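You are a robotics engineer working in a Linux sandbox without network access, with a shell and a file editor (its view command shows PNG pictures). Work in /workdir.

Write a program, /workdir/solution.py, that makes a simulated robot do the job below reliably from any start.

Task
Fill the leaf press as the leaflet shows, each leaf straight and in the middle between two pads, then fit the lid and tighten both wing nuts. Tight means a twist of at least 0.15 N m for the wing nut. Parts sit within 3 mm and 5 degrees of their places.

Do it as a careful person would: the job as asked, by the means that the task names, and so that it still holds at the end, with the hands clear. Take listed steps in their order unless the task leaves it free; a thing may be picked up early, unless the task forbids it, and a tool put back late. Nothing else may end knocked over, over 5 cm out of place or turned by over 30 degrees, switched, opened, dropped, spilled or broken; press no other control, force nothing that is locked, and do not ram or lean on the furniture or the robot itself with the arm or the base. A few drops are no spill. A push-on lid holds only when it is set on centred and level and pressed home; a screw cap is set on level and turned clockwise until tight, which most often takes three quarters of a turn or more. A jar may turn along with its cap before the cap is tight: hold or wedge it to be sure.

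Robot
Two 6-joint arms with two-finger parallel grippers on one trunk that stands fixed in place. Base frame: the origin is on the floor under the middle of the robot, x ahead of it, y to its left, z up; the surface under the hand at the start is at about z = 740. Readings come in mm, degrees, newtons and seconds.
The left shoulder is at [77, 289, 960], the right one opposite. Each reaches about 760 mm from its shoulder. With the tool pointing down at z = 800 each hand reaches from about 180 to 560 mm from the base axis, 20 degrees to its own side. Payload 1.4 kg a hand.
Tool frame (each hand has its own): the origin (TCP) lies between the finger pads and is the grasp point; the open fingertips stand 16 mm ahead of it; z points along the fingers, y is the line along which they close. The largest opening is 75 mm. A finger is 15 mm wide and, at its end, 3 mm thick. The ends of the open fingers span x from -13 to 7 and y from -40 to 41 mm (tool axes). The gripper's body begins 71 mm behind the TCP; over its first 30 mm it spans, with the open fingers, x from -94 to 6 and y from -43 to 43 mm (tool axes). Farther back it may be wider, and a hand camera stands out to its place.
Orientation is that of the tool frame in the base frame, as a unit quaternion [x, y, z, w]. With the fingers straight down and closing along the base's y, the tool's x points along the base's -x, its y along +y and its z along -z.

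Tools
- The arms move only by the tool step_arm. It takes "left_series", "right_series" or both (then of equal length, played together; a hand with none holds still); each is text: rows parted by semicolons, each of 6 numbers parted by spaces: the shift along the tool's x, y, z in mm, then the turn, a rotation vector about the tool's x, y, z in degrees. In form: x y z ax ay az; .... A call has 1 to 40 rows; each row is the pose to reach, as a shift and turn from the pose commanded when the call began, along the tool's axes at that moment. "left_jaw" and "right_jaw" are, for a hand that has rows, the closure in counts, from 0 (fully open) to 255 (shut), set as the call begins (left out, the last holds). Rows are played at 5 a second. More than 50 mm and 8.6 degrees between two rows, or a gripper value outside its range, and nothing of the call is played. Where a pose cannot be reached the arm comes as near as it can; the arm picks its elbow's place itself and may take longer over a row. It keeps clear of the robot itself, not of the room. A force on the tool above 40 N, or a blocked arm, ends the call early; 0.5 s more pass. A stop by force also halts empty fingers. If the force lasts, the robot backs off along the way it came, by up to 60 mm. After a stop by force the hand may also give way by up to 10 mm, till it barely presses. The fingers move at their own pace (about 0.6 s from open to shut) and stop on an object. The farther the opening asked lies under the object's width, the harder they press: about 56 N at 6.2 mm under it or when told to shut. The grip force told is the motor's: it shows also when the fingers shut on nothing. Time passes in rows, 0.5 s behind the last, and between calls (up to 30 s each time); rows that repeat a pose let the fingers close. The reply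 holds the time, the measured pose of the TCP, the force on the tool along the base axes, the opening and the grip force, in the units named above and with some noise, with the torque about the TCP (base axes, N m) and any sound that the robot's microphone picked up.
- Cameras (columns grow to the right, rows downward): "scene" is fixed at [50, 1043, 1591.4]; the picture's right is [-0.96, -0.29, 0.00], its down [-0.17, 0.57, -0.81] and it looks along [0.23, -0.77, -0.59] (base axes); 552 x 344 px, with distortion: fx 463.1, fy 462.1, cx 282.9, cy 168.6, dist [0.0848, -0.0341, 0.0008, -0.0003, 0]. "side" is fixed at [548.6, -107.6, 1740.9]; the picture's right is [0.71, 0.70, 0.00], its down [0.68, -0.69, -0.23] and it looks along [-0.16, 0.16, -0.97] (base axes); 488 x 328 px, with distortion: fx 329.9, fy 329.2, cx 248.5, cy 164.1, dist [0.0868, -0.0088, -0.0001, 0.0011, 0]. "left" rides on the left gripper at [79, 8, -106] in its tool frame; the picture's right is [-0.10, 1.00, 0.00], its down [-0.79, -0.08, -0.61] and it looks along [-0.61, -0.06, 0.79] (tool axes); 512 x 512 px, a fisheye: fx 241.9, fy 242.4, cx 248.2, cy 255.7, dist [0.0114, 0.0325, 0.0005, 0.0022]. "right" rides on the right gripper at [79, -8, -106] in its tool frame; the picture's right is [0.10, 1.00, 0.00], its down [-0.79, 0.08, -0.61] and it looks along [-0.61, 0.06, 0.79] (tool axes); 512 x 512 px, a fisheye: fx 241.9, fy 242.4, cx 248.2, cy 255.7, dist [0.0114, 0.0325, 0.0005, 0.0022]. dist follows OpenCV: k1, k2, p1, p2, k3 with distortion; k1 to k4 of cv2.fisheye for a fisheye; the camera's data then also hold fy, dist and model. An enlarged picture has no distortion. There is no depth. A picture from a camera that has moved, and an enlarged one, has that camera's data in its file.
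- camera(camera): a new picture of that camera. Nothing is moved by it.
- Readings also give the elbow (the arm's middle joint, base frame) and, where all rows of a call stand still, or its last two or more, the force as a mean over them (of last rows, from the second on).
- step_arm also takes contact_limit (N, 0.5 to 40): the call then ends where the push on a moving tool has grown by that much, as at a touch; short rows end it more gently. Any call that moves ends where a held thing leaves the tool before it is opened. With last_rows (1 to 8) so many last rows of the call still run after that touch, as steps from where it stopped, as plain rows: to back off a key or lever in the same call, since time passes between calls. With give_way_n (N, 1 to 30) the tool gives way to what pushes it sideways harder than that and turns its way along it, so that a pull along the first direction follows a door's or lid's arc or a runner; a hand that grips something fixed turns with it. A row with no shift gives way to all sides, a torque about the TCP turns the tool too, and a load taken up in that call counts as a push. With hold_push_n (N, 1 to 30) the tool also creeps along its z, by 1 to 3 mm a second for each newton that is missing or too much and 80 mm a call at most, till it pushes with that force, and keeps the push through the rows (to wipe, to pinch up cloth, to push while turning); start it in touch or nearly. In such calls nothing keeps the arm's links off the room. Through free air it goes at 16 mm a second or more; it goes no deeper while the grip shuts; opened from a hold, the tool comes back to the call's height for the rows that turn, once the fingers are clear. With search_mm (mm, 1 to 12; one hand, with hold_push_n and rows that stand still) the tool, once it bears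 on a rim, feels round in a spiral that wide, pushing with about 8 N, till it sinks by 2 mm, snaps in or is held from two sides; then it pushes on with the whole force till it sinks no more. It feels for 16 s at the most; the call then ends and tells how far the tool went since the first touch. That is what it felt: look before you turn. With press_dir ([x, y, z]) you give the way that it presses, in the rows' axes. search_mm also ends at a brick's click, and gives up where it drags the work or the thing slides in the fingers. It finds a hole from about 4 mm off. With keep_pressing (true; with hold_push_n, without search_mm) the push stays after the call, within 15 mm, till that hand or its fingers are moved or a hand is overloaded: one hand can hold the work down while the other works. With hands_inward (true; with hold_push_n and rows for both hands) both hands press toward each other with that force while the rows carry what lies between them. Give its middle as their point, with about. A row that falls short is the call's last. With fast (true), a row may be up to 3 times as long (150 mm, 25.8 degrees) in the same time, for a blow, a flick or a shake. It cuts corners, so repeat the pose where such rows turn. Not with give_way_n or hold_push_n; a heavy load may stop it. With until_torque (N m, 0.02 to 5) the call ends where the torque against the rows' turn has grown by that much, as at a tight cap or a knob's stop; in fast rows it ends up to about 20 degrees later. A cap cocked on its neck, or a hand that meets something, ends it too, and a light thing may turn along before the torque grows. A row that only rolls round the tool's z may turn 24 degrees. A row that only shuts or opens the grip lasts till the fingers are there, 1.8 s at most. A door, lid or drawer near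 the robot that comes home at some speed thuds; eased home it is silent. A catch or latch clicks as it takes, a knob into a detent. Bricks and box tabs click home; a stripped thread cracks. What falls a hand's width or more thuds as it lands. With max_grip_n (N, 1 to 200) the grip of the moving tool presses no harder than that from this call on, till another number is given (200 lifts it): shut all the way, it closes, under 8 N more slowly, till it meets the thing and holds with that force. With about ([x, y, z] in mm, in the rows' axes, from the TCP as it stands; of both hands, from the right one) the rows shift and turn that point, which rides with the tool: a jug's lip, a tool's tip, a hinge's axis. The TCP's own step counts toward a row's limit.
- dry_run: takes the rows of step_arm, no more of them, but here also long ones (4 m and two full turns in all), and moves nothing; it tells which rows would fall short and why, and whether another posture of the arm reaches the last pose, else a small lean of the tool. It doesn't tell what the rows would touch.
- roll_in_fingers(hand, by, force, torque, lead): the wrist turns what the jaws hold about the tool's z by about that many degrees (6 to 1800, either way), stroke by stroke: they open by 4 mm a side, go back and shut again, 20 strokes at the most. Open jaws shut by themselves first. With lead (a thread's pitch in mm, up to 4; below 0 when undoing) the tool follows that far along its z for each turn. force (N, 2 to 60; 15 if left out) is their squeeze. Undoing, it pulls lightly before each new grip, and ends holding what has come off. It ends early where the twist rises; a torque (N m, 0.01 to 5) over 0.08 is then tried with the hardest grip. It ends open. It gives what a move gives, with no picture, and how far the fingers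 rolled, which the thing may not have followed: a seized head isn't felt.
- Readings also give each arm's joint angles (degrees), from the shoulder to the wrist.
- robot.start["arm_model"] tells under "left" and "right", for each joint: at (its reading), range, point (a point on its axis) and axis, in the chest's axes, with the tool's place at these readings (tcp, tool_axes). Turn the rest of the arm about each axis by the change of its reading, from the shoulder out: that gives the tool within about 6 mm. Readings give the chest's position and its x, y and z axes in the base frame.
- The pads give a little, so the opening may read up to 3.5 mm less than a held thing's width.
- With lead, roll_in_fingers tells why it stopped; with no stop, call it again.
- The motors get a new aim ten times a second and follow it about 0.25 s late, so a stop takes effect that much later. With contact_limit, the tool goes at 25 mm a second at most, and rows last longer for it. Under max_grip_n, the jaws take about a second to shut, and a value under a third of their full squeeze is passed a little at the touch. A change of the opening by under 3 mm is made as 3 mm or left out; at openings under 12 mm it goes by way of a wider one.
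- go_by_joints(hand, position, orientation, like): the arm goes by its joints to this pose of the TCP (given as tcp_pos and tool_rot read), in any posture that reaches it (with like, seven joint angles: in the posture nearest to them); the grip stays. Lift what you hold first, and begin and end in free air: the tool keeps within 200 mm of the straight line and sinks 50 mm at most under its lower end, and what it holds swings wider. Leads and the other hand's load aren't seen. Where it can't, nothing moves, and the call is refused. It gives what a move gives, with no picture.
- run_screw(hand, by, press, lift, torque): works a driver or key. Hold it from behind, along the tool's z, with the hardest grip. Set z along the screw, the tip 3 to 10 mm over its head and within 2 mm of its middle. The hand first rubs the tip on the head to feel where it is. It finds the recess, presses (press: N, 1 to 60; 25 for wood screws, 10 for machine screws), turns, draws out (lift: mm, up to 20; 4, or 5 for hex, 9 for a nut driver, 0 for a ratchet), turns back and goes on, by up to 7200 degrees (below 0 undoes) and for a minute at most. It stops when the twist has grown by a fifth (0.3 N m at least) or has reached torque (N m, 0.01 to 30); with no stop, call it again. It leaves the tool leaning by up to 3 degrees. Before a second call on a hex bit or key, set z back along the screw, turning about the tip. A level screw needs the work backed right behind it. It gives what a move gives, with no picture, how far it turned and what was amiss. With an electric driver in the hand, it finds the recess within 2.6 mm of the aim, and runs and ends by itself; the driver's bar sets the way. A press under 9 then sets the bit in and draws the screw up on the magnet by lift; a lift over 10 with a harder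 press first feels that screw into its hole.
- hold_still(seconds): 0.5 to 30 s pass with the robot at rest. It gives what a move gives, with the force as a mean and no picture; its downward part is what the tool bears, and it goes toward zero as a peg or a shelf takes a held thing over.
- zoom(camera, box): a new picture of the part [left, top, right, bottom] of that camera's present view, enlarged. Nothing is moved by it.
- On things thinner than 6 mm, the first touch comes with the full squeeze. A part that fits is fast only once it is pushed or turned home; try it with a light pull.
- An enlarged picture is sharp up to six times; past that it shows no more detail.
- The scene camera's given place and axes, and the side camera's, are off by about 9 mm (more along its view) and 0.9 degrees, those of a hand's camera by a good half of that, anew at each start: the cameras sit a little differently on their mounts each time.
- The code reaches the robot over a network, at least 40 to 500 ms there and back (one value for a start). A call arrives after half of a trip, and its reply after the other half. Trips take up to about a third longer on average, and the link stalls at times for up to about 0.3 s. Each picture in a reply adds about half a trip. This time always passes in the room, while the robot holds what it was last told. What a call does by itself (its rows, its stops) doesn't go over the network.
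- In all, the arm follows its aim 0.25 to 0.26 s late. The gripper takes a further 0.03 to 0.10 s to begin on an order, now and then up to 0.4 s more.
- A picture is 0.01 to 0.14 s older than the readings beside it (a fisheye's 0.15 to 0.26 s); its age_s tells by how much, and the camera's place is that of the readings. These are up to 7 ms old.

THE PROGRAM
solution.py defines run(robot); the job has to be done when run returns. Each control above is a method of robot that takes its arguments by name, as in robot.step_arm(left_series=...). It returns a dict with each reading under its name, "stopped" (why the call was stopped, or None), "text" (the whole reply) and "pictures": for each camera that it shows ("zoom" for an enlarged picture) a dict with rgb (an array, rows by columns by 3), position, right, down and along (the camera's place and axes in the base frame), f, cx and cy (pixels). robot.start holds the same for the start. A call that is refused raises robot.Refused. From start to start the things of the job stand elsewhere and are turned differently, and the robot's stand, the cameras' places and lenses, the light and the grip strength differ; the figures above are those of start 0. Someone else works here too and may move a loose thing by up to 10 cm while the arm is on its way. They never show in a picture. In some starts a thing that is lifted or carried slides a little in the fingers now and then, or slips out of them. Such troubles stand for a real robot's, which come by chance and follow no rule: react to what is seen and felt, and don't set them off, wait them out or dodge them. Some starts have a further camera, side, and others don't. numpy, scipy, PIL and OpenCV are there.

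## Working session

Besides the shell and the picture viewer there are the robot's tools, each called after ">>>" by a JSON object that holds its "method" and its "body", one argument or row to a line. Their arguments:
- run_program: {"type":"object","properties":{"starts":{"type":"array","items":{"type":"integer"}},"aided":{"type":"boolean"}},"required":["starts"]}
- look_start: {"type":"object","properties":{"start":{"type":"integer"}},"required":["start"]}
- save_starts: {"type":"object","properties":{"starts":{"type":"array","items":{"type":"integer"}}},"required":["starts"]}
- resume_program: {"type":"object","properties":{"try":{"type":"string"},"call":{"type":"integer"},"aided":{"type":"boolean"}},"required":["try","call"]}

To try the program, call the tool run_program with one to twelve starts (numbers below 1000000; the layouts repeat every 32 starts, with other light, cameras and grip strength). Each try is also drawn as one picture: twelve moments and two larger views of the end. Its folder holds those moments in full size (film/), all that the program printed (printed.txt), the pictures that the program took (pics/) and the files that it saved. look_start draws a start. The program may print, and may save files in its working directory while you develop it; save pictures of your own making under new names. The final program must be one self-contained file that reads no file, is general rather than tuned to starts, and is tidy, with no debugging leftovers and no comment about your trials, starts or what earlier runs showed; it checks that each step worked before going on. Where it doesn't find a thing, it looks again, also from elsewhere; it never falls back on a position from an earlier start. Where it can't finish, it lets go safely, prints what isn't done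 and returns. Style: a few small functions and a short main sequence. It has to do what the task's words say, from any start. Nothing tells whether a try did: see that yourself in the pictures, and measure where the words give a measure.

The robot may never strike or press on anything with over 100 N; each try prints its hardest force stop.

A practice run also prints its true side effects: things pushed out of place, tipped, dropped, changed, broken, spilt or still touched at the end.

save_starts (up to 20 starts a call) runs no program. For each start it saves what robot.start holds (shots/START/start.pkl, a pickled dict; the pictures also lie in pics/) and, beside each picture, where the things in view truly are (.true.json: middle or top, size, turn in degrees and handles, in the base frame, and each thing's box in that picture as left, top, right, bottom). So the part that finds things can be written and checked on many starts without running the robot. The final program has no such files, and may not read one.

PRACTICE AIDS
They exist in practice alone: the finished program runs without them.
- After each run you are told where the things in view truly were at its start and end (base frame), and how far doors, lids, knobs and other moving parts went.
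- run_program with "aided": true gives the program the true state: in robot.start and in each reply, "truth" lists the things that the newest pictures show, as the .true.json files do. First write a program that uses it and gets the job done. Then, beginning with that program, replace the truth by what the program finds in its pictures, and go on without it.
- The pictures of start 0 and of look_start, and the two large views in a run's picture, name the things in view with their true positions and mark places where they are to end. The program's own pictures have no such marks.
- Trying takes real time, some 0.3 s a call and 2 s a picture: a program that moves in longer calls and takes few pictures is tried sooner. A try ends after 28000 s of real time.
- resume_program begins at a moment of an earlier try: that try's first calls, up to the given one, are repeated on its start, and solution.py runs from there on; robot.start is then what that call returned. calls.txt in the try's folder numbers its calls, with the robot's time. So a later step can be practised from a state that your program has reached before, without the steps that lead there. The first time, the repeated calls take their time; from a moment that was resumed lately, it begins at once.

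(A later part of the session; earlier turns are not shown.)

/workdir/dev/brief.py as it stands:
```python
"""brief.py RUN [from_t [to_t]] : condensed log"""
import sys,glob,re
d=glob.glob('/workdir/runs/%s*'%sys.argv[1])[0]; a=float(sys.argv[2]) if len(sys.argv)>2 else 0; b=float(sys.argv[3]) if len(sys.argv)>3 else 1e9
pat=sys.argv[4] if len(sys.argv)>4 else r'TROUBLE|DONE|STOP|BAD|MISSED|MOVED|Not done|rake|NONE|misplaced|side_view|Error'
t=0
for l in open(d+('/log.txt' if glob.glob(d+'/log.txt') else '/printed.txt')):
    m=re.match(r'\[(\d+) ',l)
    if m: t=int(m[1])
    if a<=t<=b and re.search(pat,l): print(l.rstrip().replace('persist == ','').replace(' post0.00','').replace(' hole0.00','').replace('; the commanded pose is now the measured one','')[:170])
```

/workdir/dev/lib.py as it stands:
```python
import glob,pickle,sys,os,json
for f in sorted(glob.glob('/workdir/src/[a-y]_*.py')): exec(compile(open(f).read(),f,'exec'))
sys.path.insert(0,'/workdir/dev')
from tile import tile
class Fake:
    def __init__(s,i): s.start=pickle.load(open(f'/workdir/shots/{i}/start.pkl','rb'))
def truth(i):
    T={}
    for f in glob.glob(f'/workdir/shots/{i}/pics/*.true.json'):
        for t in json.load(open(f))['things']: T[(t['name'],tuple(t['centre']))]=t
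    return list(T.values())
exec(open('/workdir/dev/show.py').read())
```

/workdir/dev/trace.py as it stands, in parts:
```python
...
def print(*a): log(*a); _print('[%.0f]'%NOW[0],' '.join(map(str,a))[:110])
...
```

>>> {"method": "run_program", "body": {
  "starts": [54,55,56,57,58,59,60,62,63,66,81,83]
}}

```text
start 54: the program ran to its end; ended at 1571 s after 694 calls; force stops 0; side effects: none; picture: runs/039_start54/film.png
truly, at the start (base frame, mm): press base middle [475.0, 155.0, 769.0], turned 22.0 degrees; blotting pad middle [343.0, 341.0, 754.0], turned -86.0 degrees; red oak leaf middle [415.0, -95.0, 753.0], turned -94.0 degrees; blotting pad middle [428.0, 346.0, 754.0], turned -86.0 degrees; yellow beech leaf middle [500.0, -100.0, 753.0], turned -94.0 degrees; blotting pad middle [513.0, 351.0, 754.0], turned -86.0 degrees; green salal leaf middle [330.0, -89.0, 753.0], turned -94.0 degrees; blotting pad middle [598.0, 357.0, 754.0], turned -86.0 degrees; press lid middle [584.0, -105.0, 758.0], turned -94.0 degrees; wing nut middle [649.0, 105.0, 750.0], turned -97.0 degrees; wing nut middle [494.0, 14.0, 750.0], turned -66.0 degrees; leaf rest middle [457.0, -97.0, 746.0], turned -94.0 degrees; pad rest middle [471.0, 349.0, 746.0], turned -86.0 degrees; oak tray middle [425.0, 640.0, 751.0], turned -90.0 degrees; blue t-shirt middle [548.0, -519.0, 742.0], its own corners (two of the hem, then the upper outer ends) [[296.0, -386.0, 742.0], [342.0, -716.0, 742.0], [697.0, -753.0, 743.0], [627.0, -253.0, 743.0]], the middle of its top edge [749.0, -491.0, 742.0], 100% lying open; twin vase middle [607.0, 650.0, 789.0], turned -90.0 degrees
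truly, at the end (base frame, mm): press base middle [337.0, 72.0, 769.0], turned 86.0 degrees; blotting pad middle [337.0, 72.0, 756.0], turned -94.0 degrees; red oak leaf middle [337.0, 72.0, 760.0], turned -94.0 degrees; blotting pad middle [337.0, 72.0, 763.0], turned 86.0 degrees; yellow beech leaf middle [337.0, 71.0, 766.0], turned -94.0 degrees; blotting pad middle [337.0, 73.0, 769.0], turned 86.0 degrees; green salal leaf middle [336.0, 71.0, 772.0], turned -94.0 degrees; blotting pad middle [337.0, 73.0, 775.0], turned 86.0 degrees; press lid middle [337.0, 72.0, 784.0], turned -94.0 degrees; wing nut middle [342.0, 138.0, 800.0], turned -11.0 degrees; wing nut middle [332.0, 7.0, 800.0], turned 105.0 degrees; pad rest middle [471.0, 349.0, 746.0], turned -86.0 degrees; blue t-shirt middle [548.0, -519.0, 742.0], its own corners (two of the hem, then the upper outer ends) [[296.0, -386.0, 742.0], [342.0, -716.0, 742.0], [697.0, -753.0, 743.0], [627.0, -253.0, 743.0]], the middle of its top edge [749.0, -491.0, 742.0], 100% lying open; oak tray middle [425.0, 640.0, 751.0], turned -90.0 degrees; leaf rest middle [457.0, -97.0, 746.0], turned -94.0 degrees; twin vase middle [607.0, 650.0, 789.0], turned -90.0 degrees

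start 55: the program ran to its end; ended at 1332 s after 657 calls; force stops 0; side effects: none; picture: runs/039_start55/film.png
truly, at the start (base frame, mm): press base middle [389.0, 118.0, 769.0], turned 5.0 degrees; blotting pad middle [309.0, 303.0, 754.0], turned -90.0 degrees; red oak leaf middle [379.0, -107.0, 753.0], turned -96.0 degrees; blotting pad middle [394.0, 304.0, 754.0], turned -90.0 degrees; yellow beech leaf middle [463.0, -116.0, 753.0], turned -96.0 degrees; blotting pad middle [479.0, 304.0, 754.0], turned -90.0 degrees; green salal leaf middle [294.0, -97.0, 753.0], turned -96.0 degrees; blotting pad middle [564.0, 304.0, 754.0], turned -90.0 degrees; press lid middle [548.0, -125.0, 758.0], turned -96.0 degrees; wing nut middle [501.0, 183.0, 750.0], turned -69.0 degrees; wing nut middle [535.0, 111.0, 750.0], turned -100.0 degrees; oak tray middle [375.0, 590.0, 751.0], turned -90.0 degrees; leaf rest middle [421.0, -111.0, 746.0], turned -96.0 degrees; pad rest middle [437.0, 304.0, 746.0], turned -90.0 degrees; twin vase middle [557.0, 600.0, 789.0], turned -90.0 degrees
truly, at the end (base frame, mm): press base middle [304.0, 69.0, 769.0], turned 87.0 degrees; blotting pad middle [304.0, 70.0, 763.0], turned 87.0 degrees; red oak leaf middle [304.0, 69.0, 760.0], turned -93.0 degrees; blotting pad middle [304.0, 69.0, 756.0], turned -93.0 degrees; yellow beech leaf middle [304.0, 69.0, 766.0], turned -93.0 degrees; blotting pad middle [304.0, 70.0, 776.0], turned 87.0 degrees; green salal leaf middle [304.0, 68.0, 772.0], turned -94.0 degrees; blotting pad middle [304.0, 70.0, 769.0], turned 87.0 degrees; press lid middle [304.0, 70.0, 784.0], turned 87.0 degrees; wing nut middle [308.0, 135.0, 800.0], turned 23.0 degrees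; wing nut middle [300.0, 3.0, 800.0], turned 7.0 degrees; pad rest middle [437.0, 304.0, 746.0], turned -90.0 degrees; oak tray middle [375.0, 590.0, 751.0], turned -90.0 degrees; blue t-shirt middle [498.0, -569.0, 742.0], its own corners (two of the hem, then the upper outer ends) [[246.0, -436.0, 742.0], [292.0, -766.0, 742.0], [647.0, -803.0, 743.0], [577.0, -303.0, 743.0]], the middle of its top edge [699.0, -541.0, 742.0], 100% lying open; leaf rest middle [421.0, -111.0, 746.0], turned -96.0 degrees; twin vase middle [557.0, 600.0, 789.0], turned -90.0 degrees

start 56: the program ran to its end; ended at 1458 s after 745 calls; force stops 0; side effects: none; picture: runs/039_start56/film.png
truly, at the start (base frame, mm): press base middle [452.0, 165.0, 769.0], turned -163.0 degrees; blotting pad middle [357.0, 470.0, 754.0], turned -90.0 degrees; red oak leaf middle [412.0, -26.0, 753.0], turned -82.0 degrees; blotting pad middle [442.0, 470.0, 754.0], turned -90.0 degrees; yellow beech leaf middle [497.0, -14.0, 753.0], turned -82.0 degrees; blotting pad middle [527.0, 470.0, 754.0], turned -90.0 degrees; green salal leaf middle [328.0, -38.0, 753.0], turned -82.0 degrees; blotting pad middle [612.0, 471.0, 754.0], turned -90.0 degrees; press lid middle [581.0, -2.0, 758.0], turned -82.0 degrees; wing nut middle [495.0, 281.0, 746.0], turned -60.0 degrees; wing nut middle [591.0, 142.0, 750.0], turned -53.0 degrees; leaf rest middle [454.0, -20.0, 746.0], turned -82.0 degrees; pad rest middle [484.0, 470.0, 746.0], turned -90.0 degrees; blue t-shirt middle [548.0, -419.0, 742.0], its own corners (two of the hem, then the upper outer ends) [[296.0, -286.0, 742.0], [342.0, -616.0, 742.0], [697.0, -653.0, 743.0], [627.0, -153.0, 743.0]], the middle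 of its top edge [749.0, -391.0, 742.0], 100% lying open
truly, at the end (base frame, mm): press base middle [295.0, 109.0, 769.0], turned -102.0 degrees; blotting pad middle [295.0, 108.0, 756.0], turned -101.0 degrees; red oak leaf middle [295.0, 108.0, 760.0], turned -102.0 degrees; blotting pad middle [295.0, 108.0, 763.0], turned 79.0 degrees; yellow beech leaf middle [297.0, 109.0, 766.0], turned -102.0 degrees; blotting pad middle [296.0, 109.0, 769.0], turned 79.0 degrees; green salal leaf middle [296.0, 109.0, 772.0], turned -102.0 degrees; blotting pad middle [295.0, 108.0, 776.0], turned 78.0 degrees; press lid middle [295.0, 107.0, 784.0], turned -102.0 degrees; wing nut middle [308.0, 173.0, 800.0], turned -160.0 degrees; wing nut middle [281.0, 44.0, 800.0], turned -168.0 degrees; pad rest middle [484.0, 470.0, 746.0], turned -90.0 degrees; blue t-shirt middle [548.0, -419.0, 742.0], its own corners (two of the hem, then the upper outer ends) [[296.0, -286.0, 742.0], [342.0, -616.0, 742.0], [697.0, -653.0, 743.0], [627.0, -153.0, 743.0]], the middle of its top edge [749.0, -391.0, 742.0], 100% lying open; oak tray middle [425.0, 740.0, 751.0], turned -90.0 degrees; leaf rest middle [455.0, -20.0, 746.0], turned -82.0 degrees
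[665] Trying again, because the left arm was stopped: stopped in row 2 (left hand): the held thing left the tool; th

start 57: the program ran to its end; ended at 1921 s after 1057 calls; force stops 0; side effects: none; picture: runs/039_start57/film.png
truly, at the start (base frame, mm): press base middle [393.0, 52.0, 769.0], turned -67.0 degrees; blotting pad middle [413.0, 300.0, 754.0], turned -87.0 degrees; red oak leaf middle [461.0, -184.0, 753.0], turned -71.0 degrees; blotting pad middle [498.0, 304.0, 754.0], turned -87.0 degrees; yellow beech leaf middle [541.0, -156.0, 753.0], turned -71.0 degrees; blotting pad middle [583.0, 307.0, 754.0], turned -87.0 degrees; green salal leaf middle [381.0, -212.0, 753.0], turned -71.0 degrees; blotting pad middle [668.0, 311.0, 754.0], turned -87.0 degrees; press lid middle [621.0, -128.0, 758.0], turned -71.0 degrees; wing nut middle [671.0, 206.0, 746.0], turned 177.0 degrees; wing nut middle [552.0, 52.0, 746.0], turned -33.0 degrees; leaf rest middle [501.0, -170.0, 746.0], turned -71.0 degrees; oak tray middle [475.0, 590.0, 751.0], turned -90.0 degrees; pad rest middle [540.0, 306.0, 746.0], turned -87.0 degrees
truly, at the end (base frame, mm): press base middle [394.0, 51.0, 769.0], turned -66.0 degrees; blotting pad middle [394.0, 50.0, 756.0], turned -65.0 degrees; red oak leaf middle [394.0, 51.0, 760.0], turned 114.0 degrees; blotting pad middle [394.0, 51.0, 763.0], turned -65.0 degrees; yellow beech leaf middle [395.0, 51.0, 766.0], turned 115.0 degrees; blotting pad middle [395.0, 50.0, 769.0], turned -66.0 degrees; green salal leaf middle [395.0, 51.0, 772.0], turned 114.0 degrees; blotting pad middle [394.0, 50.0, 775.0], turned -66.0 degrees; press lid middle [395.0, 50.0, 784.0], turned 114.0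 degrees; wing nut middle [513.0, 193.0, 747.0], turned -94.0 degrees; wing nut middle [421.0, -9.0, 806.0], turned 128.0 degrees; oak tray middle [475.0, 590.0, 751.0], turned -90.0 degrees; pad rest middle [540.0, 306.0, 746.0], turned -87.0 degrees; leaf rest middle [501.0, -170.0, 746.0], turned -71.0 degrees; blue t-shirt middle [598.0, -569.0, 742.0], its own corners (two of the hem, then the upper outer ends) [[346.0, -436.0, 742.0], [392.0, -766.0, 742.0], [747.0, -803.0, 743.0], [677.0, -303.0, 743.0]], the middle of its top edge [799.0, -541.0, 742.0], 100% lying open; twin vase middle [657.0, 600.0, 789.0], turned -90.0 degrees
[1133] Trying again, because no loose wing nut is to be seen.
[1240] Trying again, because no loose wing nut is to be seen.
[1350] Trying again, because no loose wing nut is to be seen.
[1463] Trying again, because no loose wing nut is to be seen.
[1574] Trying again, because no loose wing nut is to be seen.
[1685] Trying again, because no loose wing nut is to be seen.
[1798] Trying again, because no loose wing nut is to be seen.
[1908] Not done, because no loose wing nut is to be seen.

start 58: the program ran to its end; ended at 1697 s after 713 calls; force stops 0; side effects: none; picture: runs/039_start58/film.png
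truly, at the start (base frame, mm): press base middle [395.0, 164.0, 769.0], turned -141.0 degrees; blotting pad middle [320.0, 340.0, 754.0], turned -89.0 degrees; red oak leaf middle [464.0, -108.0, 753.0], turned -101.0 degrees; blotting pad middle [405.0, 341.0, 754.0], turned -89.0 degrees; yellow beech leaf middle [547.0, -124.0, 753.0], turned -101.0 degrees; blotting pad middle [490.0, 343.0, 754.0], turned -89.0 degrees; green salal leaf middle [380.0, -92.0, 753.0], turned -101.0 degrees; blotting pad middle [575.0, 344.0, 754.0], turned -89.0 degrees; press lid middle [635.0, -169.0, 758.0], turned -114.0 degrees; wing nut middle [612.0, 93.0, 746.0], turned 179.0 degrees; wing nut middle [524.0, 154.0, 746.0], turned -131.0 degrees; pad rest middle [448.0, 342.0, 746.0], turned -89.0 degrees; blue t-shirt middle [498.0, -519.0, 742.0], its own corners (two of the hem, then the upper outer ends) [[246.0, -386.0, 742.0], [292.0, -716.0, 742.0], [647.0, -753.0, 743.0], [577.0, -253.0, 743.0]], the middle of its top edge [699.0, -491.0, 742.0], 100% lying open; leaf rest middle [506.0, -116.0, 746.0], turned -101.0 degrees
truly, at the end (base frame, mm): press base middle [322.0, 60.0, 769.0], turned -109.0 degrees; blotting pad middle [322.0, 59.0, 763.0], turned 71.0 degrees; red oak leaf middle [322.0, 59.0, 760.0], turned -109.0 degrees; blotting pad middle [322.0, 60.0, 756.0], turned -109.0 degrees; yellow beech leaf middle [322.0, 58.0, 766.0], turned -109.0 degrees; blotting pad middle [322.0, 59.0, 769.0], turned 71.0 degrees; green salal leaf middle [323.0, 60.0, 772.0], turned -109.0 degrees; blotting pad middle [323.0, 60.0, 775.0], turned 71.0 degrees; press lid middle [322.0, 59.0, 784.0], turned -109.0 degrees; wing nut middle [300.0, -3.0, 800.0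], turned -13.0 degrees; wing nut middle [343.0, 122.0, 800.0], turned -158.0 degrees; pad rest middle [448.0, 342.0, 746.0], turned -89.0 degrees; blue t-shirt middle [498.0, -519.0, 742.0], its own corners (two of the hem, then the upper outer ends) [[246.0, -386.0, 742.0], [292.0, -716.0, 742.0], [647.0, -753.0, 743.0], [577.0, -253.0, 743.0]], the middle of its top edge [699.0, -491.0, 742.0], 100% lying open; oak tray middle [375.0, 640.0, 751.0], turned -90.0 degrees; leaf rest middle [506.0, -116.0, 746.0], turned -101.0 degrees; twin vase middle [557.0, 650.0, 789.0], turned -90.0 degrees

start 59: the program ran to its end; ended at 1610 s after 804 calls; force stops 0; side effects: none; picture: runs/039_start59/film.png
truly, at the start (base frame, mm): press base middle [352.0, 237.0, 769.0], turned 157.0 degrees; blotting pad middle [328.0, 393.0, 754.0], turned -87.0 degrees; red oak leaf middle [351.0, -54.0, 753.0], turned -95.0 degrees; blotting pad middle [413.0, 398.0, 754.0], turned -87.0 degrees; yellow beech leaf middle [436.0, -62.0, 753.0], turned -95.0 degrees; blotting pad middle [498.0, 403.0, 754.0], turned -87.0 degrees; green salal leaf middle [266.0, -47.0, 753.0], turned -95.0 degrees; blotting pad middle [583.0, 409.0, 754.0], turned -87.0 degrees; press lid middle [505.0, -43.0, 759.0], turned 164.0 degrees; wing nut middle [516.0, 192.0, 746.0], turned 136.0 degrees; wing nut middle [454.0, 113.0, 746.0], turned -112.0 degrees; leaf rest middle [393.0, -58.0, 746.0], turned -95.0 degrees; pad rest middle [455.0, 401.0, 746.0], turned -87.0 degrees; oak tray middle [375.0, 690.0, 751.0], turned -90.0 degrees; twin vase middle [557.0, 700.0, 789.0], turned -90.0 degrees
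truly, at the end (base frame, mm): press base middle [311.0, 111.0, 769.0], turned 74.0 degrees; blotting pad middle [312.0, 112.0, 763.0], turned -106.0 degrees; red oak leaf middle [314.0, 111.0, 760.0], turned -106.0 degrees; blotting pad middle [312.0, 111.0, 756.0], turned -106.0 degrees; yellow beech leaf middle [313.0, 111.0, 766.0], turned -106.0 degrees; blotting pad middle [312.0, 111.0, 769.0], turned 74.0 degrees; green salal leaf middle [311.0, 111.0, 772.0], turned -106.0 degrees; blotting pad middle [312.0, 111.0, 775.0], turned 74.0 degrees; press lid middle [312.0, 110.0, 784.0], turned -106.0 degrees; wing nut middle [293.0, 47.0, 800.0], turned -25.0 degrees; wing nut middle [330.0, 174.0, 800.0], turned 31.0 degrees; pad rest middle [455.0, 401.0, 746.0], turned -87.0 degrees; blue t-shirt middle [498.0, -469.0, 742.0], its own corners (two of the hem, then the upper outer ends) [[246.0, -336.0, 742.0], [292.0, -666.0, 742.0], [647.0, -703.0, 743.0], [577.0, -203.0, 743.0]], the middle of its top edge [699.0, -441.0, 742.0], 100% lying open; oak tray middle [375.0, 690.0, 751.0], turned -90.0 degrees; leaf rest middle [393.0, -58.0, 746.0], turned -95.0 degrees; twin vase middle [557.0, 700.0, 789.0], turned -90.0 degrees
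[398] Trying again, because the left arm was stopped: stopped in row 4 (left hand): the held thing left the tool; th

start 60: the program ran to its end; ended at 831 s after 404 calls; force stops 0; side effects: none; picture: runs/039_start60/film.png
truly, at the start (base frame, mm): press base middle [357.0, 120.0, 769.0], turned 61.0 degrees; blotting pad middle [318.0, 398.0, 754.0], turned -88.0 degrees; red oak leaf middle [419.0, -69.0, 753.0], turned -90.0 degrees; blotting pad middle [403.0, 401.0, 754.0], turned -88.0 degrees; yellow beech leaf middle [504.0, -68.0, 753.0], turned -90.0 degrees; blotting pad middle [488.0, 404.0, 754.0], turned -88.0 degrees; green salal leaf middle [334.0, -69.0, 753.0], turned -90.0 degrees; blotting pad middle [573.0, 406.0, 754.0], turned -88.0 degrees; press lid middle [589.0, -67.0, 758.0], turned -90.0 degrees; wing nut middle [486.0, 237.0, 746.0], turned -174.0 degrees; wing nut middle [603.0, 83.0, 746.0], turned -169.0 degrees; pad rest middle [445.0, 402.0, 746.0], turned -88.0 degrees; leaf rest middle [462.0, -68.0, 746.0], turned -90.0 degrees; blue t-shirt middle [548.0, -469.0, 742.0], its own corners (two of the hem, then the upper outer ends) [[296.0, -336.0, 742.0], [342.0, -666.0, 742.0], [697.0, -703.0, 743.0], [627.0, -203.0, 743.0]], the middle of its top edge [749.0, -441.0, 742.0], 100% lying open; leaf press leaflet middle [758.0, 248.0, 873.0], turned -87.0 degrees
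truly, at the end (base frame, mm): press base middle [378.0, 62.0, 769.0], turned 103.0 degrees; blotting pad middle [318.0, 398.0, 754.0], turned -88.0 degrees; red oak leaf middle [378.0, -52.0, 768.0], turned -92.0 degrees; blotting pad middle [379.0, 61.0, 756.0], turned -76.0 degrees; yellow beech leaf middle [505.0, -68.0, 753.0], turned -90.0 degrees; blotting pad middle [488.0, 404.0, 754.0], turned -88.0 degrees; green salal leaf middle [331.0, -67.0, 753.0], turned -97.0 degrees; blotting pad middle [573.0, 406.0, 754.0], turned -88.0 degrees; press lid middle [590.0, -67.0, 758.0], turned -90.0 degrees; wing nut middle [486.0, 237.0, 746.0], turned -174.0 degrees; wing nut middle [603.0, 83.0, 746.0], turned -169.0 degrees; pad rest middle [445.0, 402.0, 746.0], turned -88.0 degrees; blue t-shirt middle [548.0, -469.0, 742.0], its own corners (two of the hem, then the upper outer ends) [[296.0, -336.0, 742.0], [342.0, -666.0, 742.0], [697.0, -703.0, 743.0], [627.0, -203.0, 743.0]], the middle of its top edge [749.0, -441.0, 742.0], 100% lying open; oak tray middle [425.0, 690.0, 751.0], turned -90.0 degrees; leaf rest middle [462.0, -68.0, 746.0], turned -90.0 degrees
[506] Trying again, because the press cannot be measured.
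[627] Trying again, because the press cannot be measured.
[744] Trying again, because the press cannot be measured.
[788] Trying again, because the right arm was stopped: stopped in row 3 (right hand): the held thing left the tool; 
[822] Not done, because the red leaf is not between the fingers.

start 62: the program ran to its end; ended at 1806 s after 1088 calls; force stops 0; side effects: none; picture: runs/039_start62/film.png
truly, at the start (base frame, mm): press base middle [388.0, 34.0, 769.0], turned -109.0 degrees; blotting pad middle [337.0, 254.0, 754.0], turned -90.0 degrees; red oak leaf middle [406.0, -178.0, 753.0], turned -79.0 degrees; blotting pad middle [422.0, 253.0, 754.0], turned -90.0 degrees; yellow beech leaf middle [489.0, -162.0, 753.0], turned -79.0 degrees; blotting pad middle [507.0, 253.0, 754.0], turned -90.0 degrees; green salal leaf middle [322.0, -194.0, 753.0], turned -79.0 degrees; blotting pad middle [592.0, 252.0, 754.0], turned -90.0 degrees; press lid middle [572.0, -146.0, 758.0], turned -79.0 degrees; wing nut middle [603.0, 103.0, 746.0], turned 156.0 degrees; wing nut middle [538.0, -8.0, 746.0], turned 44.0 degrees; leaf rest middle [447.0, -170.0, 746.0], turned -79.0 degrees; oak tray middle [425.0, 540.0, 751.0], turned -90.0 degrees; pad rest middle [465.0, 253.0, 746.0], turned -90.0 degrees; twin vase middle [607.0, 550.0, 789.0], turned -90.0 degrees
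truly, at the end (base frame, mm): press base middle [387.0, 33.0, 769.0], turned -109.0 degrees; blotting pad middle [387.0, 32.0, 763.0], turned -109.0 degrees; red oak leaf middle [387.0, 34.0, 760.0], turned 71.0 degrees; blotting pad middle [388.0, 32.0, 756.0], turned -109.0 degrees; yellow beech leaf middle [387.0, 33.0, 766.0], turned 71.0 degrees; blotting pad middle [386.0, 33.0, 769.0], turned -109.0 degrees; green salal leaf middle [387.0, 33.0, 772.0], turned 71.0 degrees; blotting pad middle [387.0, 32.0, 775.0], turned -109.0 degrees; press lid middle [386.0, 33.0, 784.0], turned -109.0 degrees; wing nut middle [359.0, 178.0, 747.0], turned -165.0 degrees; wing nut middle [365.0, -29.0, 806.0], turned -49.0 degrees; oak tray middle [425.0, 540.0, 751.0], turned -90.0 degrees; pad rest middle [465.0, 253.0, 746.0], turned -90.0 degrees; leaf rest middle [447.0, -170.0, 746.0], turned -79.0 degrees; blue t-shirt middle [548.0, -619.0, 742.0], its own corners (two of the hem, then the upper outer ends) [[296.0, -486.0, 742.0], [342.0, -816.0, 742.0], [697.0, -853.0, 743.0], [627.0, -353.0, 743.0]], the middle of its top edge [749.0, -591.0, 742.0], 100% lying open; twin vase middle [607.0, 550.0, 789.0], turned -90.0 degrees
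[911] Trying again, because no loose wing nut is to be seen.
[1039] Trying again, because no loose wing nut is to be seen.
[1161] Trying again, because no loose wing nut is to be seen.
[1285] Trying again, because no loose wing nut is to be seen.
[1412] Trying again, because no loose wing nut is to be seen.
[1526] Trying again, because no loose wing nut is to be seen.
[1655] Trying again, because no loose wing nut is to be seen.
[1793] Not done, because no loose wing nut is to be seen.

start 63: the program ran to its end; ended at 837 s after 558 calls; force stops 0; side effects: none; picture: runs/039_start63/film.png
truly, at the start (base frame, mm): press base middle [381.0, 172.0, 769.0], turned 131.0 degrees; blotting pad middle [280.0, 348.0, 754.0], turned -85.0 degrees; red oak leaf middle [386.0, -49.0, 753.0], turned -80.0 degrees; blotting pad middle [365.0, 355.0, 754.0], turned -85.0 degrees; yellow beech leaf middle [470.0, -35.0, 753.0], turned -80.0 degrees; blotting pad middle [449.0, 363.0, 754.0], turned -85.0 degrees; green salal leaf middle [303.0, -64.0, 753.0], turned -80.0 degrees; blotting pad middle [534.0, 370.0, 754.0], turned -85.0 degrees; press lid middle [577.0, -13.0, 758.0], turned -93.0 degrees; wing nut middle [505.0, 118.0, 750.0], turned -78.0 degrees; wing nut middle [588.0, 141.0, 750.0], turned -103.0 degrees; leaf rest middle [428.0, -42.0, 746.0], turned -80.0 degrees; pad rest middle [407.0, 359.0, 746.0], turned -85.0 degrees; oak tray middle [375.0, 690.0, 751.0], turned -90.0 degrees
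truly, at the end (base frame, mm): press base middle [302.0, 127.0, 769.0], turned 81.0 degrees; blotting pad middle [280.0, 348.0, 754.0], turned -85.0 degrees; red oak leaf middle [386.0, -49.0, 753.0], turned -80.0 degrees; blotting pad middle [303.0, 125.0, 756.0], turned -100.0 degrees; yellow beech leaf middle [470.0, -35.0, 753.0], turned -80.0 degrees; blotting pad middle [347.0, 115.0, 758.0], turned 179.0 degrees; green salal leaf middle [303.0, -64.0, 753.0], turned -80.0 degrees; blotting pad middle [534.0, 370.0, 754.0], turned -85.0 degrees; press lid middle [577.0, -13.0, 758.0], turned -93.0 degrees; wing nut middle [505.0, 118.0, 750.0], turned -78.0 degrees; wing nut middle [588.0, 141.0, 750.0], turned -103.0 degrees; pad rest middle [407.0, 359.0, 746.0], turned -85.0 degrees; blue t-shirt middle [498.0, -469.0, 742.0], its own corners (two of the hem, then the upper outer ends) [[246.0, -336.0, 742.0], [292.0, -666.0, 742.0], [647.0, -703.0, 743.0], [577.0, -203.0, 743.0]], the middle of its top edge [699.0, -441.0, 742.0], 100% lying open; oak tray middle [375.0, 690.0, 751.0], turned -90.0 degrees; leaf rest middle [428.0, -42.0, 746.0], turned -80.0 degrees; twin vase middle [557.0, 700.0, 789.0], turned -90.0 degrees
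[373] Trying again, because the left arm was stopped: stopped in row 6 (left hand): the held thing left the tool; th
[552] Trying again, because the left arm was stopped: stopped in row 14 (left hand): the held thing left the tool; t
[652] Trying again, because the press is not to be seen.
[741] Trying again, because the press is not to be seen.
[829] Not done, because the press is not to be seen.

start 66: the program ran to its end; ended at 3067 s after 1548 calls; force stops 0; side effects: none; picture: runs/039_start66/film.png
truly, at the start (base frame, mm): press base middle [387.0, -18.0, 769.0], turned 107.0 degrees; blotting pad middle [365.0, 236.0, 754.0], turned -85.0 degrees; red oak leaf middle [381.0, -215.0, 753.0], turned -103.0 degrees; blotting pad middle [449.0, 244.0, 754.0], turned -85.0 degrees; yellow beech leaf middle [464.0, -234.0, 753.0], turned -103.0 degrees; blotting pad middle [534.0, 252.0, 754.0], turned -85.0 degrees; green salal leaf middle [298.0, -196.0, 753.0], turned -103.0 degrees; blotting pad middle [619.0, 260.0, 754.0], turned -85.0 degrees; press lid middle [547.0, -253.0, 758.0], turned -103.0 degrees; wing nut middle [566.0, 43.0, 746.0], turned 126.0 degrees; wing nut middle [556.0, -32.0, 750.0], turned -70.0 degrees; leaf rest middle [423.0, -225.0, 746.0], turned -103.0 degrees; oak tray middle [375.0, 540.0, 751.0], turned -90.0 degrees; pad rest middle [492.0, 248.0, 746.0], turned -85.0 degrees; twin vase middle [557.0, 550.0, 789.0], turned -90.0 degrees
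truly, at the end (base frame, mm): press base middle [387.0, -19.0, 769.0], turned 107.0 degrees; blotting pad middle [387.0, -19.0, 756.0], turned -73.0 degrees; red oak leaf middle [387.0, -20.0, 760.0], turned 107.0 degrees; blotting pad middle [387.0, -20.0, 763.0], turned -73.0 degrees; yellow beech leaf middle [387.0, -19.0, 766.0], turned 107.0 degrees; blotting pad middle [387.0, -20.0, 769.0], turned -73.0 degrees; green salal leaf middle [387.0, -19.0, 772.0], turned 107.0 degrees; blotting pad middle [386.0, -19.0, 775.0], turned -73.0 degrees; press lid middle [388.0, -19.0, 784.0], turned -73.0 degrees; wing nut middle [431.0, 172.0, 747.0], turned -161.0 degrees; wing nut middle [375.0, 24.0, 796.0], turned -171.0 degrees; oak tray middle [375.0, 540.0, 751.0], turned -90.0 degrees; leaf rest middle [423.0, -225.0, 746.0], turned -103.0 degrees; pad rest middle [492.0, 248.0, 746.0], turned -85.0 degrees; twin vase middle [557.0, 550.0, 789.0], turned -90.0 degrees; blue t-shirt middle [498.0, -619.0, 742.0], its own corners (two of the hem, then the upper outer ends) [[246.0, -486.0, 742.0], [292.0, -816.0, 742.0], [647.0, -853.0, 743.0], [577.0, -353.0, 743.0]], the middle of its top edge [699.0, -591.0, 742.0], 100% lying open
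[860] Trying again, because a wing nut did not stay on its bolt.
[1147] Trying again, because no wing nut can be taken by its hub.
[1456] Trying again, because no wing nut can be taken by its hub.
[1796] Trying again, because no wing nut can be taken by its hub.
[2111] Trying again, because no wing nut can be taken by its hub.
[2430] Trying again, because no wing nut can be taken by its hub.
[2746] Trying again, because no wing nut can be taken by its hub.
[3058] Not done, because no wing nut can be taken by its hub.

start 81: the program ran to its end; ended at 385 s after 194 calls; force stops 0; side effects: none; picture: runs/039_start81/film.png
truly, at the start (base frame, mm): press base middle [491.0, 176.0, 769.0], turned 9.0 degrees; blotting pad middle [412.0, 336.0, 754.0], turned -83.0 degrees; red oak leaf middle [463.0, -117.0, 753.0], turned -77.0 degrees; blotting pad middle [496.0, 346.0, 754.0], turned -83.0 degrees; yellow beech leaf middle [546.0, -97.0, 753.0], turned -77.0 degrees; blotting pad middle [581.0, 356.0, 754.0], turned -83.0 degrees; green salal leaf middle [380.0, -136.0, 753.0], turned -77.0 degrees; blotting pad middle [665.0, 365.0, 754.0], turned -83.0 degrees; press lid middle [621.0, -45.0, 758.0], turned 127.0 degrees; wing nut middle [647.0, 143.0, 746.0], turned -22.0 degrees; wing nut middle [528.0, 99.0, 750.0], turned -82.0 degrees; leaf rest middle [505.0, -107.0, 746.0], turned -77.0 degrees; oak tray middle [475.0, 640.0, 751.0], turned -90.0 degrees; pad rest middle [538.0, 351.0, 746.0], turned -83.0 degrees
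truly, at the end (base frame, mm): press base middle [491.0, 176.0, 769.0], turned 9.0 degrees; blotting pad middle [412.0, 336.0, 754.0], turned -83.0 degrees; red oak leaf middle [463.0, -117.0, 753.0], turned -77.0 degrees; blotting pad middle [496.0, 346.0, 754.0], turned -83.0 degrees; yellow beech leaf middle [546.0, -97.0, 753.0], turned -77.0 degrees; blotting pad middle [581.0, 356.0, 754.0], turned -83.0 degrees; green salal leaf middle [380.0, -136.0, 753.0], turned -77.0 degrees; blotting pad middle [665.0, 365.0, 754.0], turned -83.0 degrees; press lid middle [621.0, -45.0, 758.0], turned 127.0 degrees; wing nut middle [647.0, 143.0, 746.0], turned -22.0 degrees; wing nut middle [528.0, 99.0, 750.0], turned -82.0 degrees; pad rest middle [538.0, 351.0, 746.0], turned -83.0 degrees; oak tray middle [475.0, 640.0, 751.0], turned -90.0 degrees; blue t-shirt middle [598.0, -519.0, 742.0], its own corners (two of the hem, then the upper outer ends) [[346.0, -386.0, 742.0], [392.0, -716.0, 742.0], [747.0, -753.0, 743.0], [677.0, -253.0, 743.0]], the middle of its top edge [799.0, -491.0, 742.0], 100% lying open; leaf rest middle [505.0, -107.0, 746.0], turned -77.0 degrees
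[182] Trying again, because the press has been moved.
[229] Trying again, because the press has been moved.
[279] Trying again, because the press has been moved.
[327] Trying again, because the press has been moved.
[375] Not done, because the press has been moved.

start 83: the program ran to its end; ended at 1303 s after 638 calls; force stops 0; side effects: none; picture: runs/039_start83/film.png
truly, at the start (base frame, mm): press base middle [342.0, 132.0, 769.0], turned 97.0 degrees; blotting pad middle [228.0, 391.0, 754.0], turned -86.0 degrees; red oak leaf middle [308.0, -46.0, 753.0], turned -92.0 degrees; blotting pad middle [312.0, 397.0, 754.0], turned -86.0 degrees; yellow beech leaf middle [393.0, -50.0, 753.0], turned -92.0 degrees; blotting pad middle [397.0, 404.0, 754.0], turned -86.0 degrees; green salal leaf middle [223.0, -43.0, 753.0], turned -92.0 degrees; blotting pad middle [482.0, 411.0, 754.0], turned -86.0 degrees; press lid middle [463.0, -88.0, 757.0], turned 77.0 degrees; wing nut middle [478.0, 210.0, 750.0], turned -83.0 degrees; wing nut middle [450.0, 87.0, 750.0], turned -94.0 degrees; leaf rest middle [351.0, -48.0, 746.0], turned -92.0 degrees; pad rest middle [355.0, 401.0, 746.0], turned -86.0 degrees; leaf press leaflet middle [687.0, 198.0, 873.0], turned -79.0 degrees; blue t-shirt middle [448.0, -469.0, 742.0], its own corners (two of the hem, then the upper outer ends) [[196.0, -336.0, 742.0], [242.0, -666.0, 742.0], [597.0, -703.0, 743.0], [527.0, -203.0, 743.0]], the middle of its top edge [649.0, -441.0, 742.0], 100% lying open
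truly, at the end (base frame, mm): press base middle [266.0, 93.0, 769.0], turned 101.0 degrees; blotting pad middle [266.0, 94.0, 775.0], turned 101.0 degrees; red oak leaf middle [265.0, 95.0, 760.0], turned -79.0 degrees; blotting pad middle [266.0, 93.0, 769.0], turned 101.0 degrees; yellow beech leaf middle [267.0, 94.0, 766.0], turned -79.0 degrees; blotting pad middle [266.0, 93.0, 756.0], turned -79.0 degrees; green salal leaf middle [266.0, 93.0, 772.0], turned -79.0 degrees; blotting pad middle [266.0, 94.0, 763.0], turned 101.0 degrees; press lid middle [266.0, 92.0, 784.0], turned 101.0 degrees; wing nut middle [279.0, 29.0, 800.0], turned -23.0 degrees; wing nut middle [253.0, 158.0, 800.0], turned -159.0 degrees; pad rest middle [355.0, 401.0, 746.0], turned -86.0 degrees; blue t-shirt middle [448.0, -469.0, 742.0], its own corners (two of the hem, then the upper outer ends) [[196.0, -336.0, 742.0], [242.0, -666.0, 742.0], [597.0, -703.0, 743.0], [527.0, -203.0, 743.0]], the middle of its top edge [649.0, -441.0, 742.0], 100% lying open; oak tray middle [325.0, 690.0, 751.0], turned -90.0 degrees; twin vase middle [507.0, 700.0, 789.0], turned -90.0 degrees; leaf rest middle [356.0, -50.0, 746.0], turned -92.0 degrees
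```

```bash
cd /workdir; python dev/brief.py 039_start57 800 1140 '.' | cut -c1-150 | head -90
```

```text
[808 p149] grip_nut right rel90 tilt47 w37.4
[827 p150] sight_nut right [ 491.66 -281.08] -> (491.9 -288.2 743.5 y-7.7 t2.4)
[830 p151] sight_nut right [ 492.36 -288.1 ] -> (491.4 -288.2 742.5 y172.2 t2.0)
[842 p151] grip_nut right rel0 tilt0 w13.9
[842 p152] measure_load [-1.84 -1.    0.68  0.27  0.57 -0.43] w13.9 s0.97 r0.13
[852 p153] sight_press right (392.4 44.9 742.0 y112.5 t0.0) top(392.5 44.5 744.2 y112.5 t0.5) s0.99 bolts 0.00 tip0.00 off[-0.4  0.1  2.2 -0. ]
[852 p154] measure_load [-0.48 -0.14 -0.99 -0.17 -0.15  0.13] w13.9 s1.00 r0.10
[867 p154] land right from 822.6 got 818.0 lateral [-1.3 -1.8] F[ 2.6  1.7 -0.4]
[878 p154] land right from 821.4 got 817.4 lateral [ 0.8 -0.3] F[-1.7 -1.1  0. ]
[891 p154] land right from 821.4 got 817.5 lateral [0.4 2.4] F[-0.9 -0.7 -0.4]
[904 p154] land right from 821.5 got 817.8 lateral [ 0.1 -1.1] F[-0.2  0.1  0.2]
[917 p154] land right from 821.4 got 817.7 lateral [ 0.2 -1.4] F[ 1.4  1.1 -0.3]
[930 p154] land right from 821.5 got 817.7 lateral [-0.3 -0.4] F[ 0.8 -0.2 -0.3]
[943 p154] land right from 821.3 got 817.4 lateral [ 0.1 -1.3] F[ 2.7  2.1 -0.6]
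[956 p154] land right from 821.5 got 817.7 lateral [-0.1 -0.4] F[-0.9 -0.7  0.3]
[969 p154] land right from 821.4 got 817.4 lateral [ 0.1 -0.1] F[-0.4  0.5 -0.8]
[969 p154] seat_nut right at [ 1.8 -0.2 -2.6]
[976 p154] turn_about right -184 yaw-53 F[0.8 0.8 0.8] M[-0.1   0.06  0.05] w13.9
[980 p155] sight_press right (392.6 43.5 742.0 y113.6 t0.0) top(391.6 43.6 744.0 y113.6 t1.2) s0.99 bolts 0.00 tip0.00 off[0.5 0.8 2.  0. ]
[980 p156] sight_upright_nut right (416.3 -14.7 799.4 y128.0 t0.0) off [-2.7  2.3  3.2] s0.31
[980 p156] check_nut right -66.0 OK
[990 p158] sight_nut left [ 296.33 -463.42] -> None
[990 p159] sight_nut left [665.92 196.62] -> (671.6 186.0 751.2 y175.7 t115.3)
[997 p160] sight_nut left [672.27 195.03] -> (670.7 186.1 745.8 y175.9 t116.4)
[1012 p160] grip_nut left rel-180 tilt35 w7.4
[1031 p161] sight_nut left [522.93 184.38] -> None
[1035 p163] sight_nut left [517.18 184.26] -> None
[1039 p165] sight_nut left [516.5  184.48] -> None
[1044 p167] sight_nut left [402.97 273.03] -> None
[1044 p168] sight_nut left [515.49 186.13] -> None
[1050 p170] sight_nut left [516.2  186.42] -> None
[1058 p172] sight_nut right [ 424.44 -229.22] -> None
[1058 p173] sight_nut right [ 782.91 -218.  ] -> None
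[1064 p175] sight_nut right [514.8  173.15] -> None
[1064 p176] sight_nut right [ 784.3  -133.86] -> None
[1071 p178] sight_nut right [511.48 169.18] -> None
[1079 p179] sight_press left (393.4 43.3 742.0 y113.4 t0.0) top(392.6 45.1 744.6 y113.3 t1.1) s0.99 bolts 0.62 tip1.00 off[ 1.9  0.1  2.6 -0.1]
[1079 p180] sight_nut left [409.28   6.62] -> None
[1079 p181] sight_nut left [393.4   43.34] -> None
[1079 p182] sight_nut left [377.52  80.05] -> None
[1088 p184] sight_nut left [401.   273.15] -> None
[1088 p185] sight_nut left [516.26 185.51] -> None
[1088 p186] sight_nut left [599.67 463.5 ] -> None
[1095 p188] sight_nut left [516.62 186.24] -> None
[1100 p190] sight_nut left [517.26 184.39] -> None
[1104 p192] sight_nut left [516.2  184.11] -> None
[1113 p194] sight_nut right [ 427.36 -228.43] -> None
[1113 p195] sight_nut right [ 781.46 -217.79] -> None
[1119 p197] sight_nut right [515.33 174.24] -> None
[1119 p198] sight_nut right [ 784.49 -134.95] -> None
[1125 p200] sight_nut right [511.73 169.4 ] -> None
[1133 p201] sight_press left (394.0 43.6 742.0 y113.5 t0.0) top(393.4 44.9 744.1 y113.4 t1.2) s0.98 bolts 0.55 tip0.75 off[ 1.5 -0.   2.2 -0.1]
[1133 p202] sight_nut left [409.96   6.88] -> None
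[1133 p203] sight_nut left [393.99  43.55] -> None
[1133 p204] sight_nut left [378.01  80.22] -> None
[1133 p204] TROUBLE in fetch_nut : no loose wing nut is to be seen
[1133 p204] Trying again, because no loose wing nut is to be seen.
```

```bash
cd /workdir; python dev/brief.py 039_start62 600 915 '.' | cut -c1-150 | head -90
```

```text
[602 p116] measure_load [ 0.03 -0.02  0.02 -0.14  0.05 -0.01] w55.4 s0.92 r0.16 hole0.92
[607 p117] sight_press right (384.3 31.3 743.2 y70.7 t0.0) top(384.1 31.1 743.9 y70.7 t1.1) s0.99 bolts 0.88 tip0.80 off[-0.4  0.2 -0.3 -0.1]
[607 p117] misplaced lid OK [-1.34  1.04 -0.07  0.21 -0.14 -0.14] s0.90 r0.16 hole0.25
[607 p117] DONE add_layer lid call 342 cpu 34
[616 p119] sight_nut left [ 315.12 -190.96] -> None
[616 p120] sight_nut left [530.68  -8.03] -> (526.5 -2.0 752.6 y44.2 t115.0)
[627 p121] sight_nut right [532.86  -8.49] -> (525.3 -7.4 748.9 y43.5 t115.8)
[644 p121] grip_nut right rel0 tilt20 w11.9
[657 p122] sight_nut right [ 460.9  -266.25] -> (466.2 -271.3 749.9 y2.0 t115.3)
[662 p123] sight_nut right [ 466.52 -280.28] -> (466.8 -271.5 751.1 y1.6 t115.7)
[674 p123] grip_nut right rel-90 tilt-30 w37.6
[690 p124] sight_nut right [ 470.26 -269.83] -> (463.8 -270.0 739.6 y94.1 t0.4)
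[695 p125] sight_nut right [ 463.8  -270.03] -> (464.6 -271.3 742.3 y93.9 t1.5)
[706 p125] grip_nut right rel0 tilt0 w13.9
[706 p126] measure_load [-0.06 -0.23 -0.72 -0.17 -0.52  0.12] w13.9 s1.00 r0.10
[713 p127] sight_press right (384.3 32.2 742.2 y70.2 t0.0) top(384.6 31.3 745.0 y70.3 t2.2) s0.98 bolts 0.75 tip0.59 off[-0.7 -0.5  2.1  0.1]
[713 p128] measure_load [ 0.1  -0.03 -0.26  0.17  0.2   0.02] w13.9 s1.00 r0.09
[726 p128] land right from 823.9 got 819.9 lateral [ 0.6 -0.1] F[-0.7 -0.1 -0.5]
[740 p128] land right from 823.4 got 817.2 lateral [-0.4  0.6] F[ 1.1 -0.8  0.1]
[740 p128] seat_nut right at [ 1.6  0.6 -1. ]
[747 p128] turn_about right -184 yaw-50 F[-0.1  0.4  2. ] M[ 0.07 -0.1   0.03] w13.9
[751 p129] sight_press right (383.6 32.1 742.0 y70.5 t0.0) top(382.5 31.0 743.2 y70.5 t0.9) s0.99 bolts 0.68 tip1.00 off[-1.3  0.3  1.   0.1]
[751 p130] sight_upright_nut right (360.1 -28.8 799.5 y131.2 t0.0) off [-1.4  1.3  3.3] s0.99
[751 p130] check_nut right -66.0 OK
[759 p132] sight_nut left [324. 224.] -> None
[759 p133] sight_nut left [598.18  98.73] -> (594.7 93.6 752.8 y156.2 t116.1)
[765 p134] sight_nut left [598.29 101.86] -> (596.7 95.6 747.6 y156.5 t116.0)
[778 p134] grip_nut left rel-180 tilt35 w7.5
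[793 p135] sight_nut left [354.   168.81] -> None
[796 p137] sight_nut left [355.91 177.59] -> None
[796 p138] sight_nut left [ 749.88 -154.41] -> None
[801 p140] sight_nut left [445. 224.] -> None
[801 p141] sight_nut left [ 578.44 -165.18] -> None
[801 p142] sight_nut left [737.71 189.9 ] -> None
[809 p144] sight_nut left [315.4 377.3] -> None
[809 p145] sight_nut left [350.52 180.37] -> None
[809 p146] sight_nut left [363.12  84.88] -> None
[809 p147] sight_nut left [468.82 280.31] -> None
[809 p148] sight_nut left [ 466.13 -120.77] -> None
[809 p149] sight_nut left [ 536.24 -162.29] -> None
[809 p150] sight_nut left [ 576.96 -154.48] -> None
[809 p151] sight_nut left [593.83 279.3 ] -> None
[823 p153] sight_nut left [520. 380.] -> None
[823 p154] sight_nut left [666.14 376.32] -> None
[823 p155] sight_nut left [742.42 375.33] -> None
[834 p157] sight_nut right [353.97 174.51] -> None
[838 p159] sight_nut right [340.58 175.58] -> None
[838 p160] sight_nut right [353.52 211.04] -> None
[844 p162] sight_nut right [352.62 168.83] -> None
[844 p163] sight_nut right [381.88 211.29] -> None
[852 p164] sight_press left (385.8 31.5 742.0 y70.2 t0.0) top(384.9 30.3 743.2 y70.2 t0.9) s1.00 bolts 0.55 tip0.94 off[-1.4  0.2  1.1  0.1]
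[852 p165] sight_nut left [372.27  -6.11] -> None
[852 p166] sight_nut left [385.82  31.52] -> None
[852 p167] sight_nut left [399.38  69.15] -> None
[860 p169] sight_nut left [317.62 377.54] -> None
[860 p170] sight_nut left [351.1  180.57] -> None
[860 p171] sight_nut left [369.6   98.04] -> None
[860 p172] sight_nut left [ 472.62 -116.88] -> None
[860 p173] sight_nut left [571.07 283.36] -> None
[860 p174] sight_nut left [ 574.39 -152.84] -> None
[870 p176] sight_nut left [725.9 375.9] -> None
[875 p178] sight_nut left [ 314.48 -193.2 ] -> None
[875 p179] sight_nut left [355.62 178.23] -> None
[875 p180] sight_nut left [ 749.13 -151.94] -> None
[881 p182] sight_nut left [541.6 423.9] -> None
[881 p183] sight_nut left [707.09 368.64] -> None
[891 p185] sight_nut right [353.8  174.16] -> None
[895 p187] sight_nut right [341.96 173.38] -> None
[895 p188] sight_nut right [354.71 210.52] -> None
[900 p190] sight_nut right [353.94 168.57] -> None
[900 p191] sight_nut right [ 429.   -153.11] -> None
[900 p192] sight_nut right [ 549.71 -133.14] -> None
[911 p193] sight_press left (385.2 30.7 742.0 y70.0 t0.0) top(384.6 29.3 743.2 y70.1 t1.1) s1.00 bolts 0.45 tip0.88 off[-1.5  0.1  1.2  0.1]
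[911 p194] sight_nut left [371.54  -6.92] -> None
[911 p195] sight_nut left [385.22  30.67] -> None
[911 p196] sight_nut left [398.9   68.26] -> None
[911 p196] TROUBLE in fetch_nut : no loose wing nut is to be seen
[911 p196] Trying again, because no loose wing nut is to be seen.
```

```bash
cd /workdir; python dev/fits.py 039_start57 156 160 161 163; cp view/t.png view/a.png; python dev/fits.py 039_start62 134 135 137 157; cp view/t.png view/b.png; python -c "
import cv2,numpy as np
a=cv2.imread('view/a.png');b=cv2.imread('view/b.png');print(a.shape,b.shape)
"; python dev/fits.py 039_start57 156 161 163; cp view/t.png view/a.png;python dev/fits.py 039_start62 135 137 157; python -c "
import cv2,numpy as np
a=cv2.imread('view/a.png');b=cv2.imread('view/t.png');cv2.imwrite('view/t.png',np.vstack([a,b]))"
```

```text
(820, 1230, 3) (820, 1230, 3)
```

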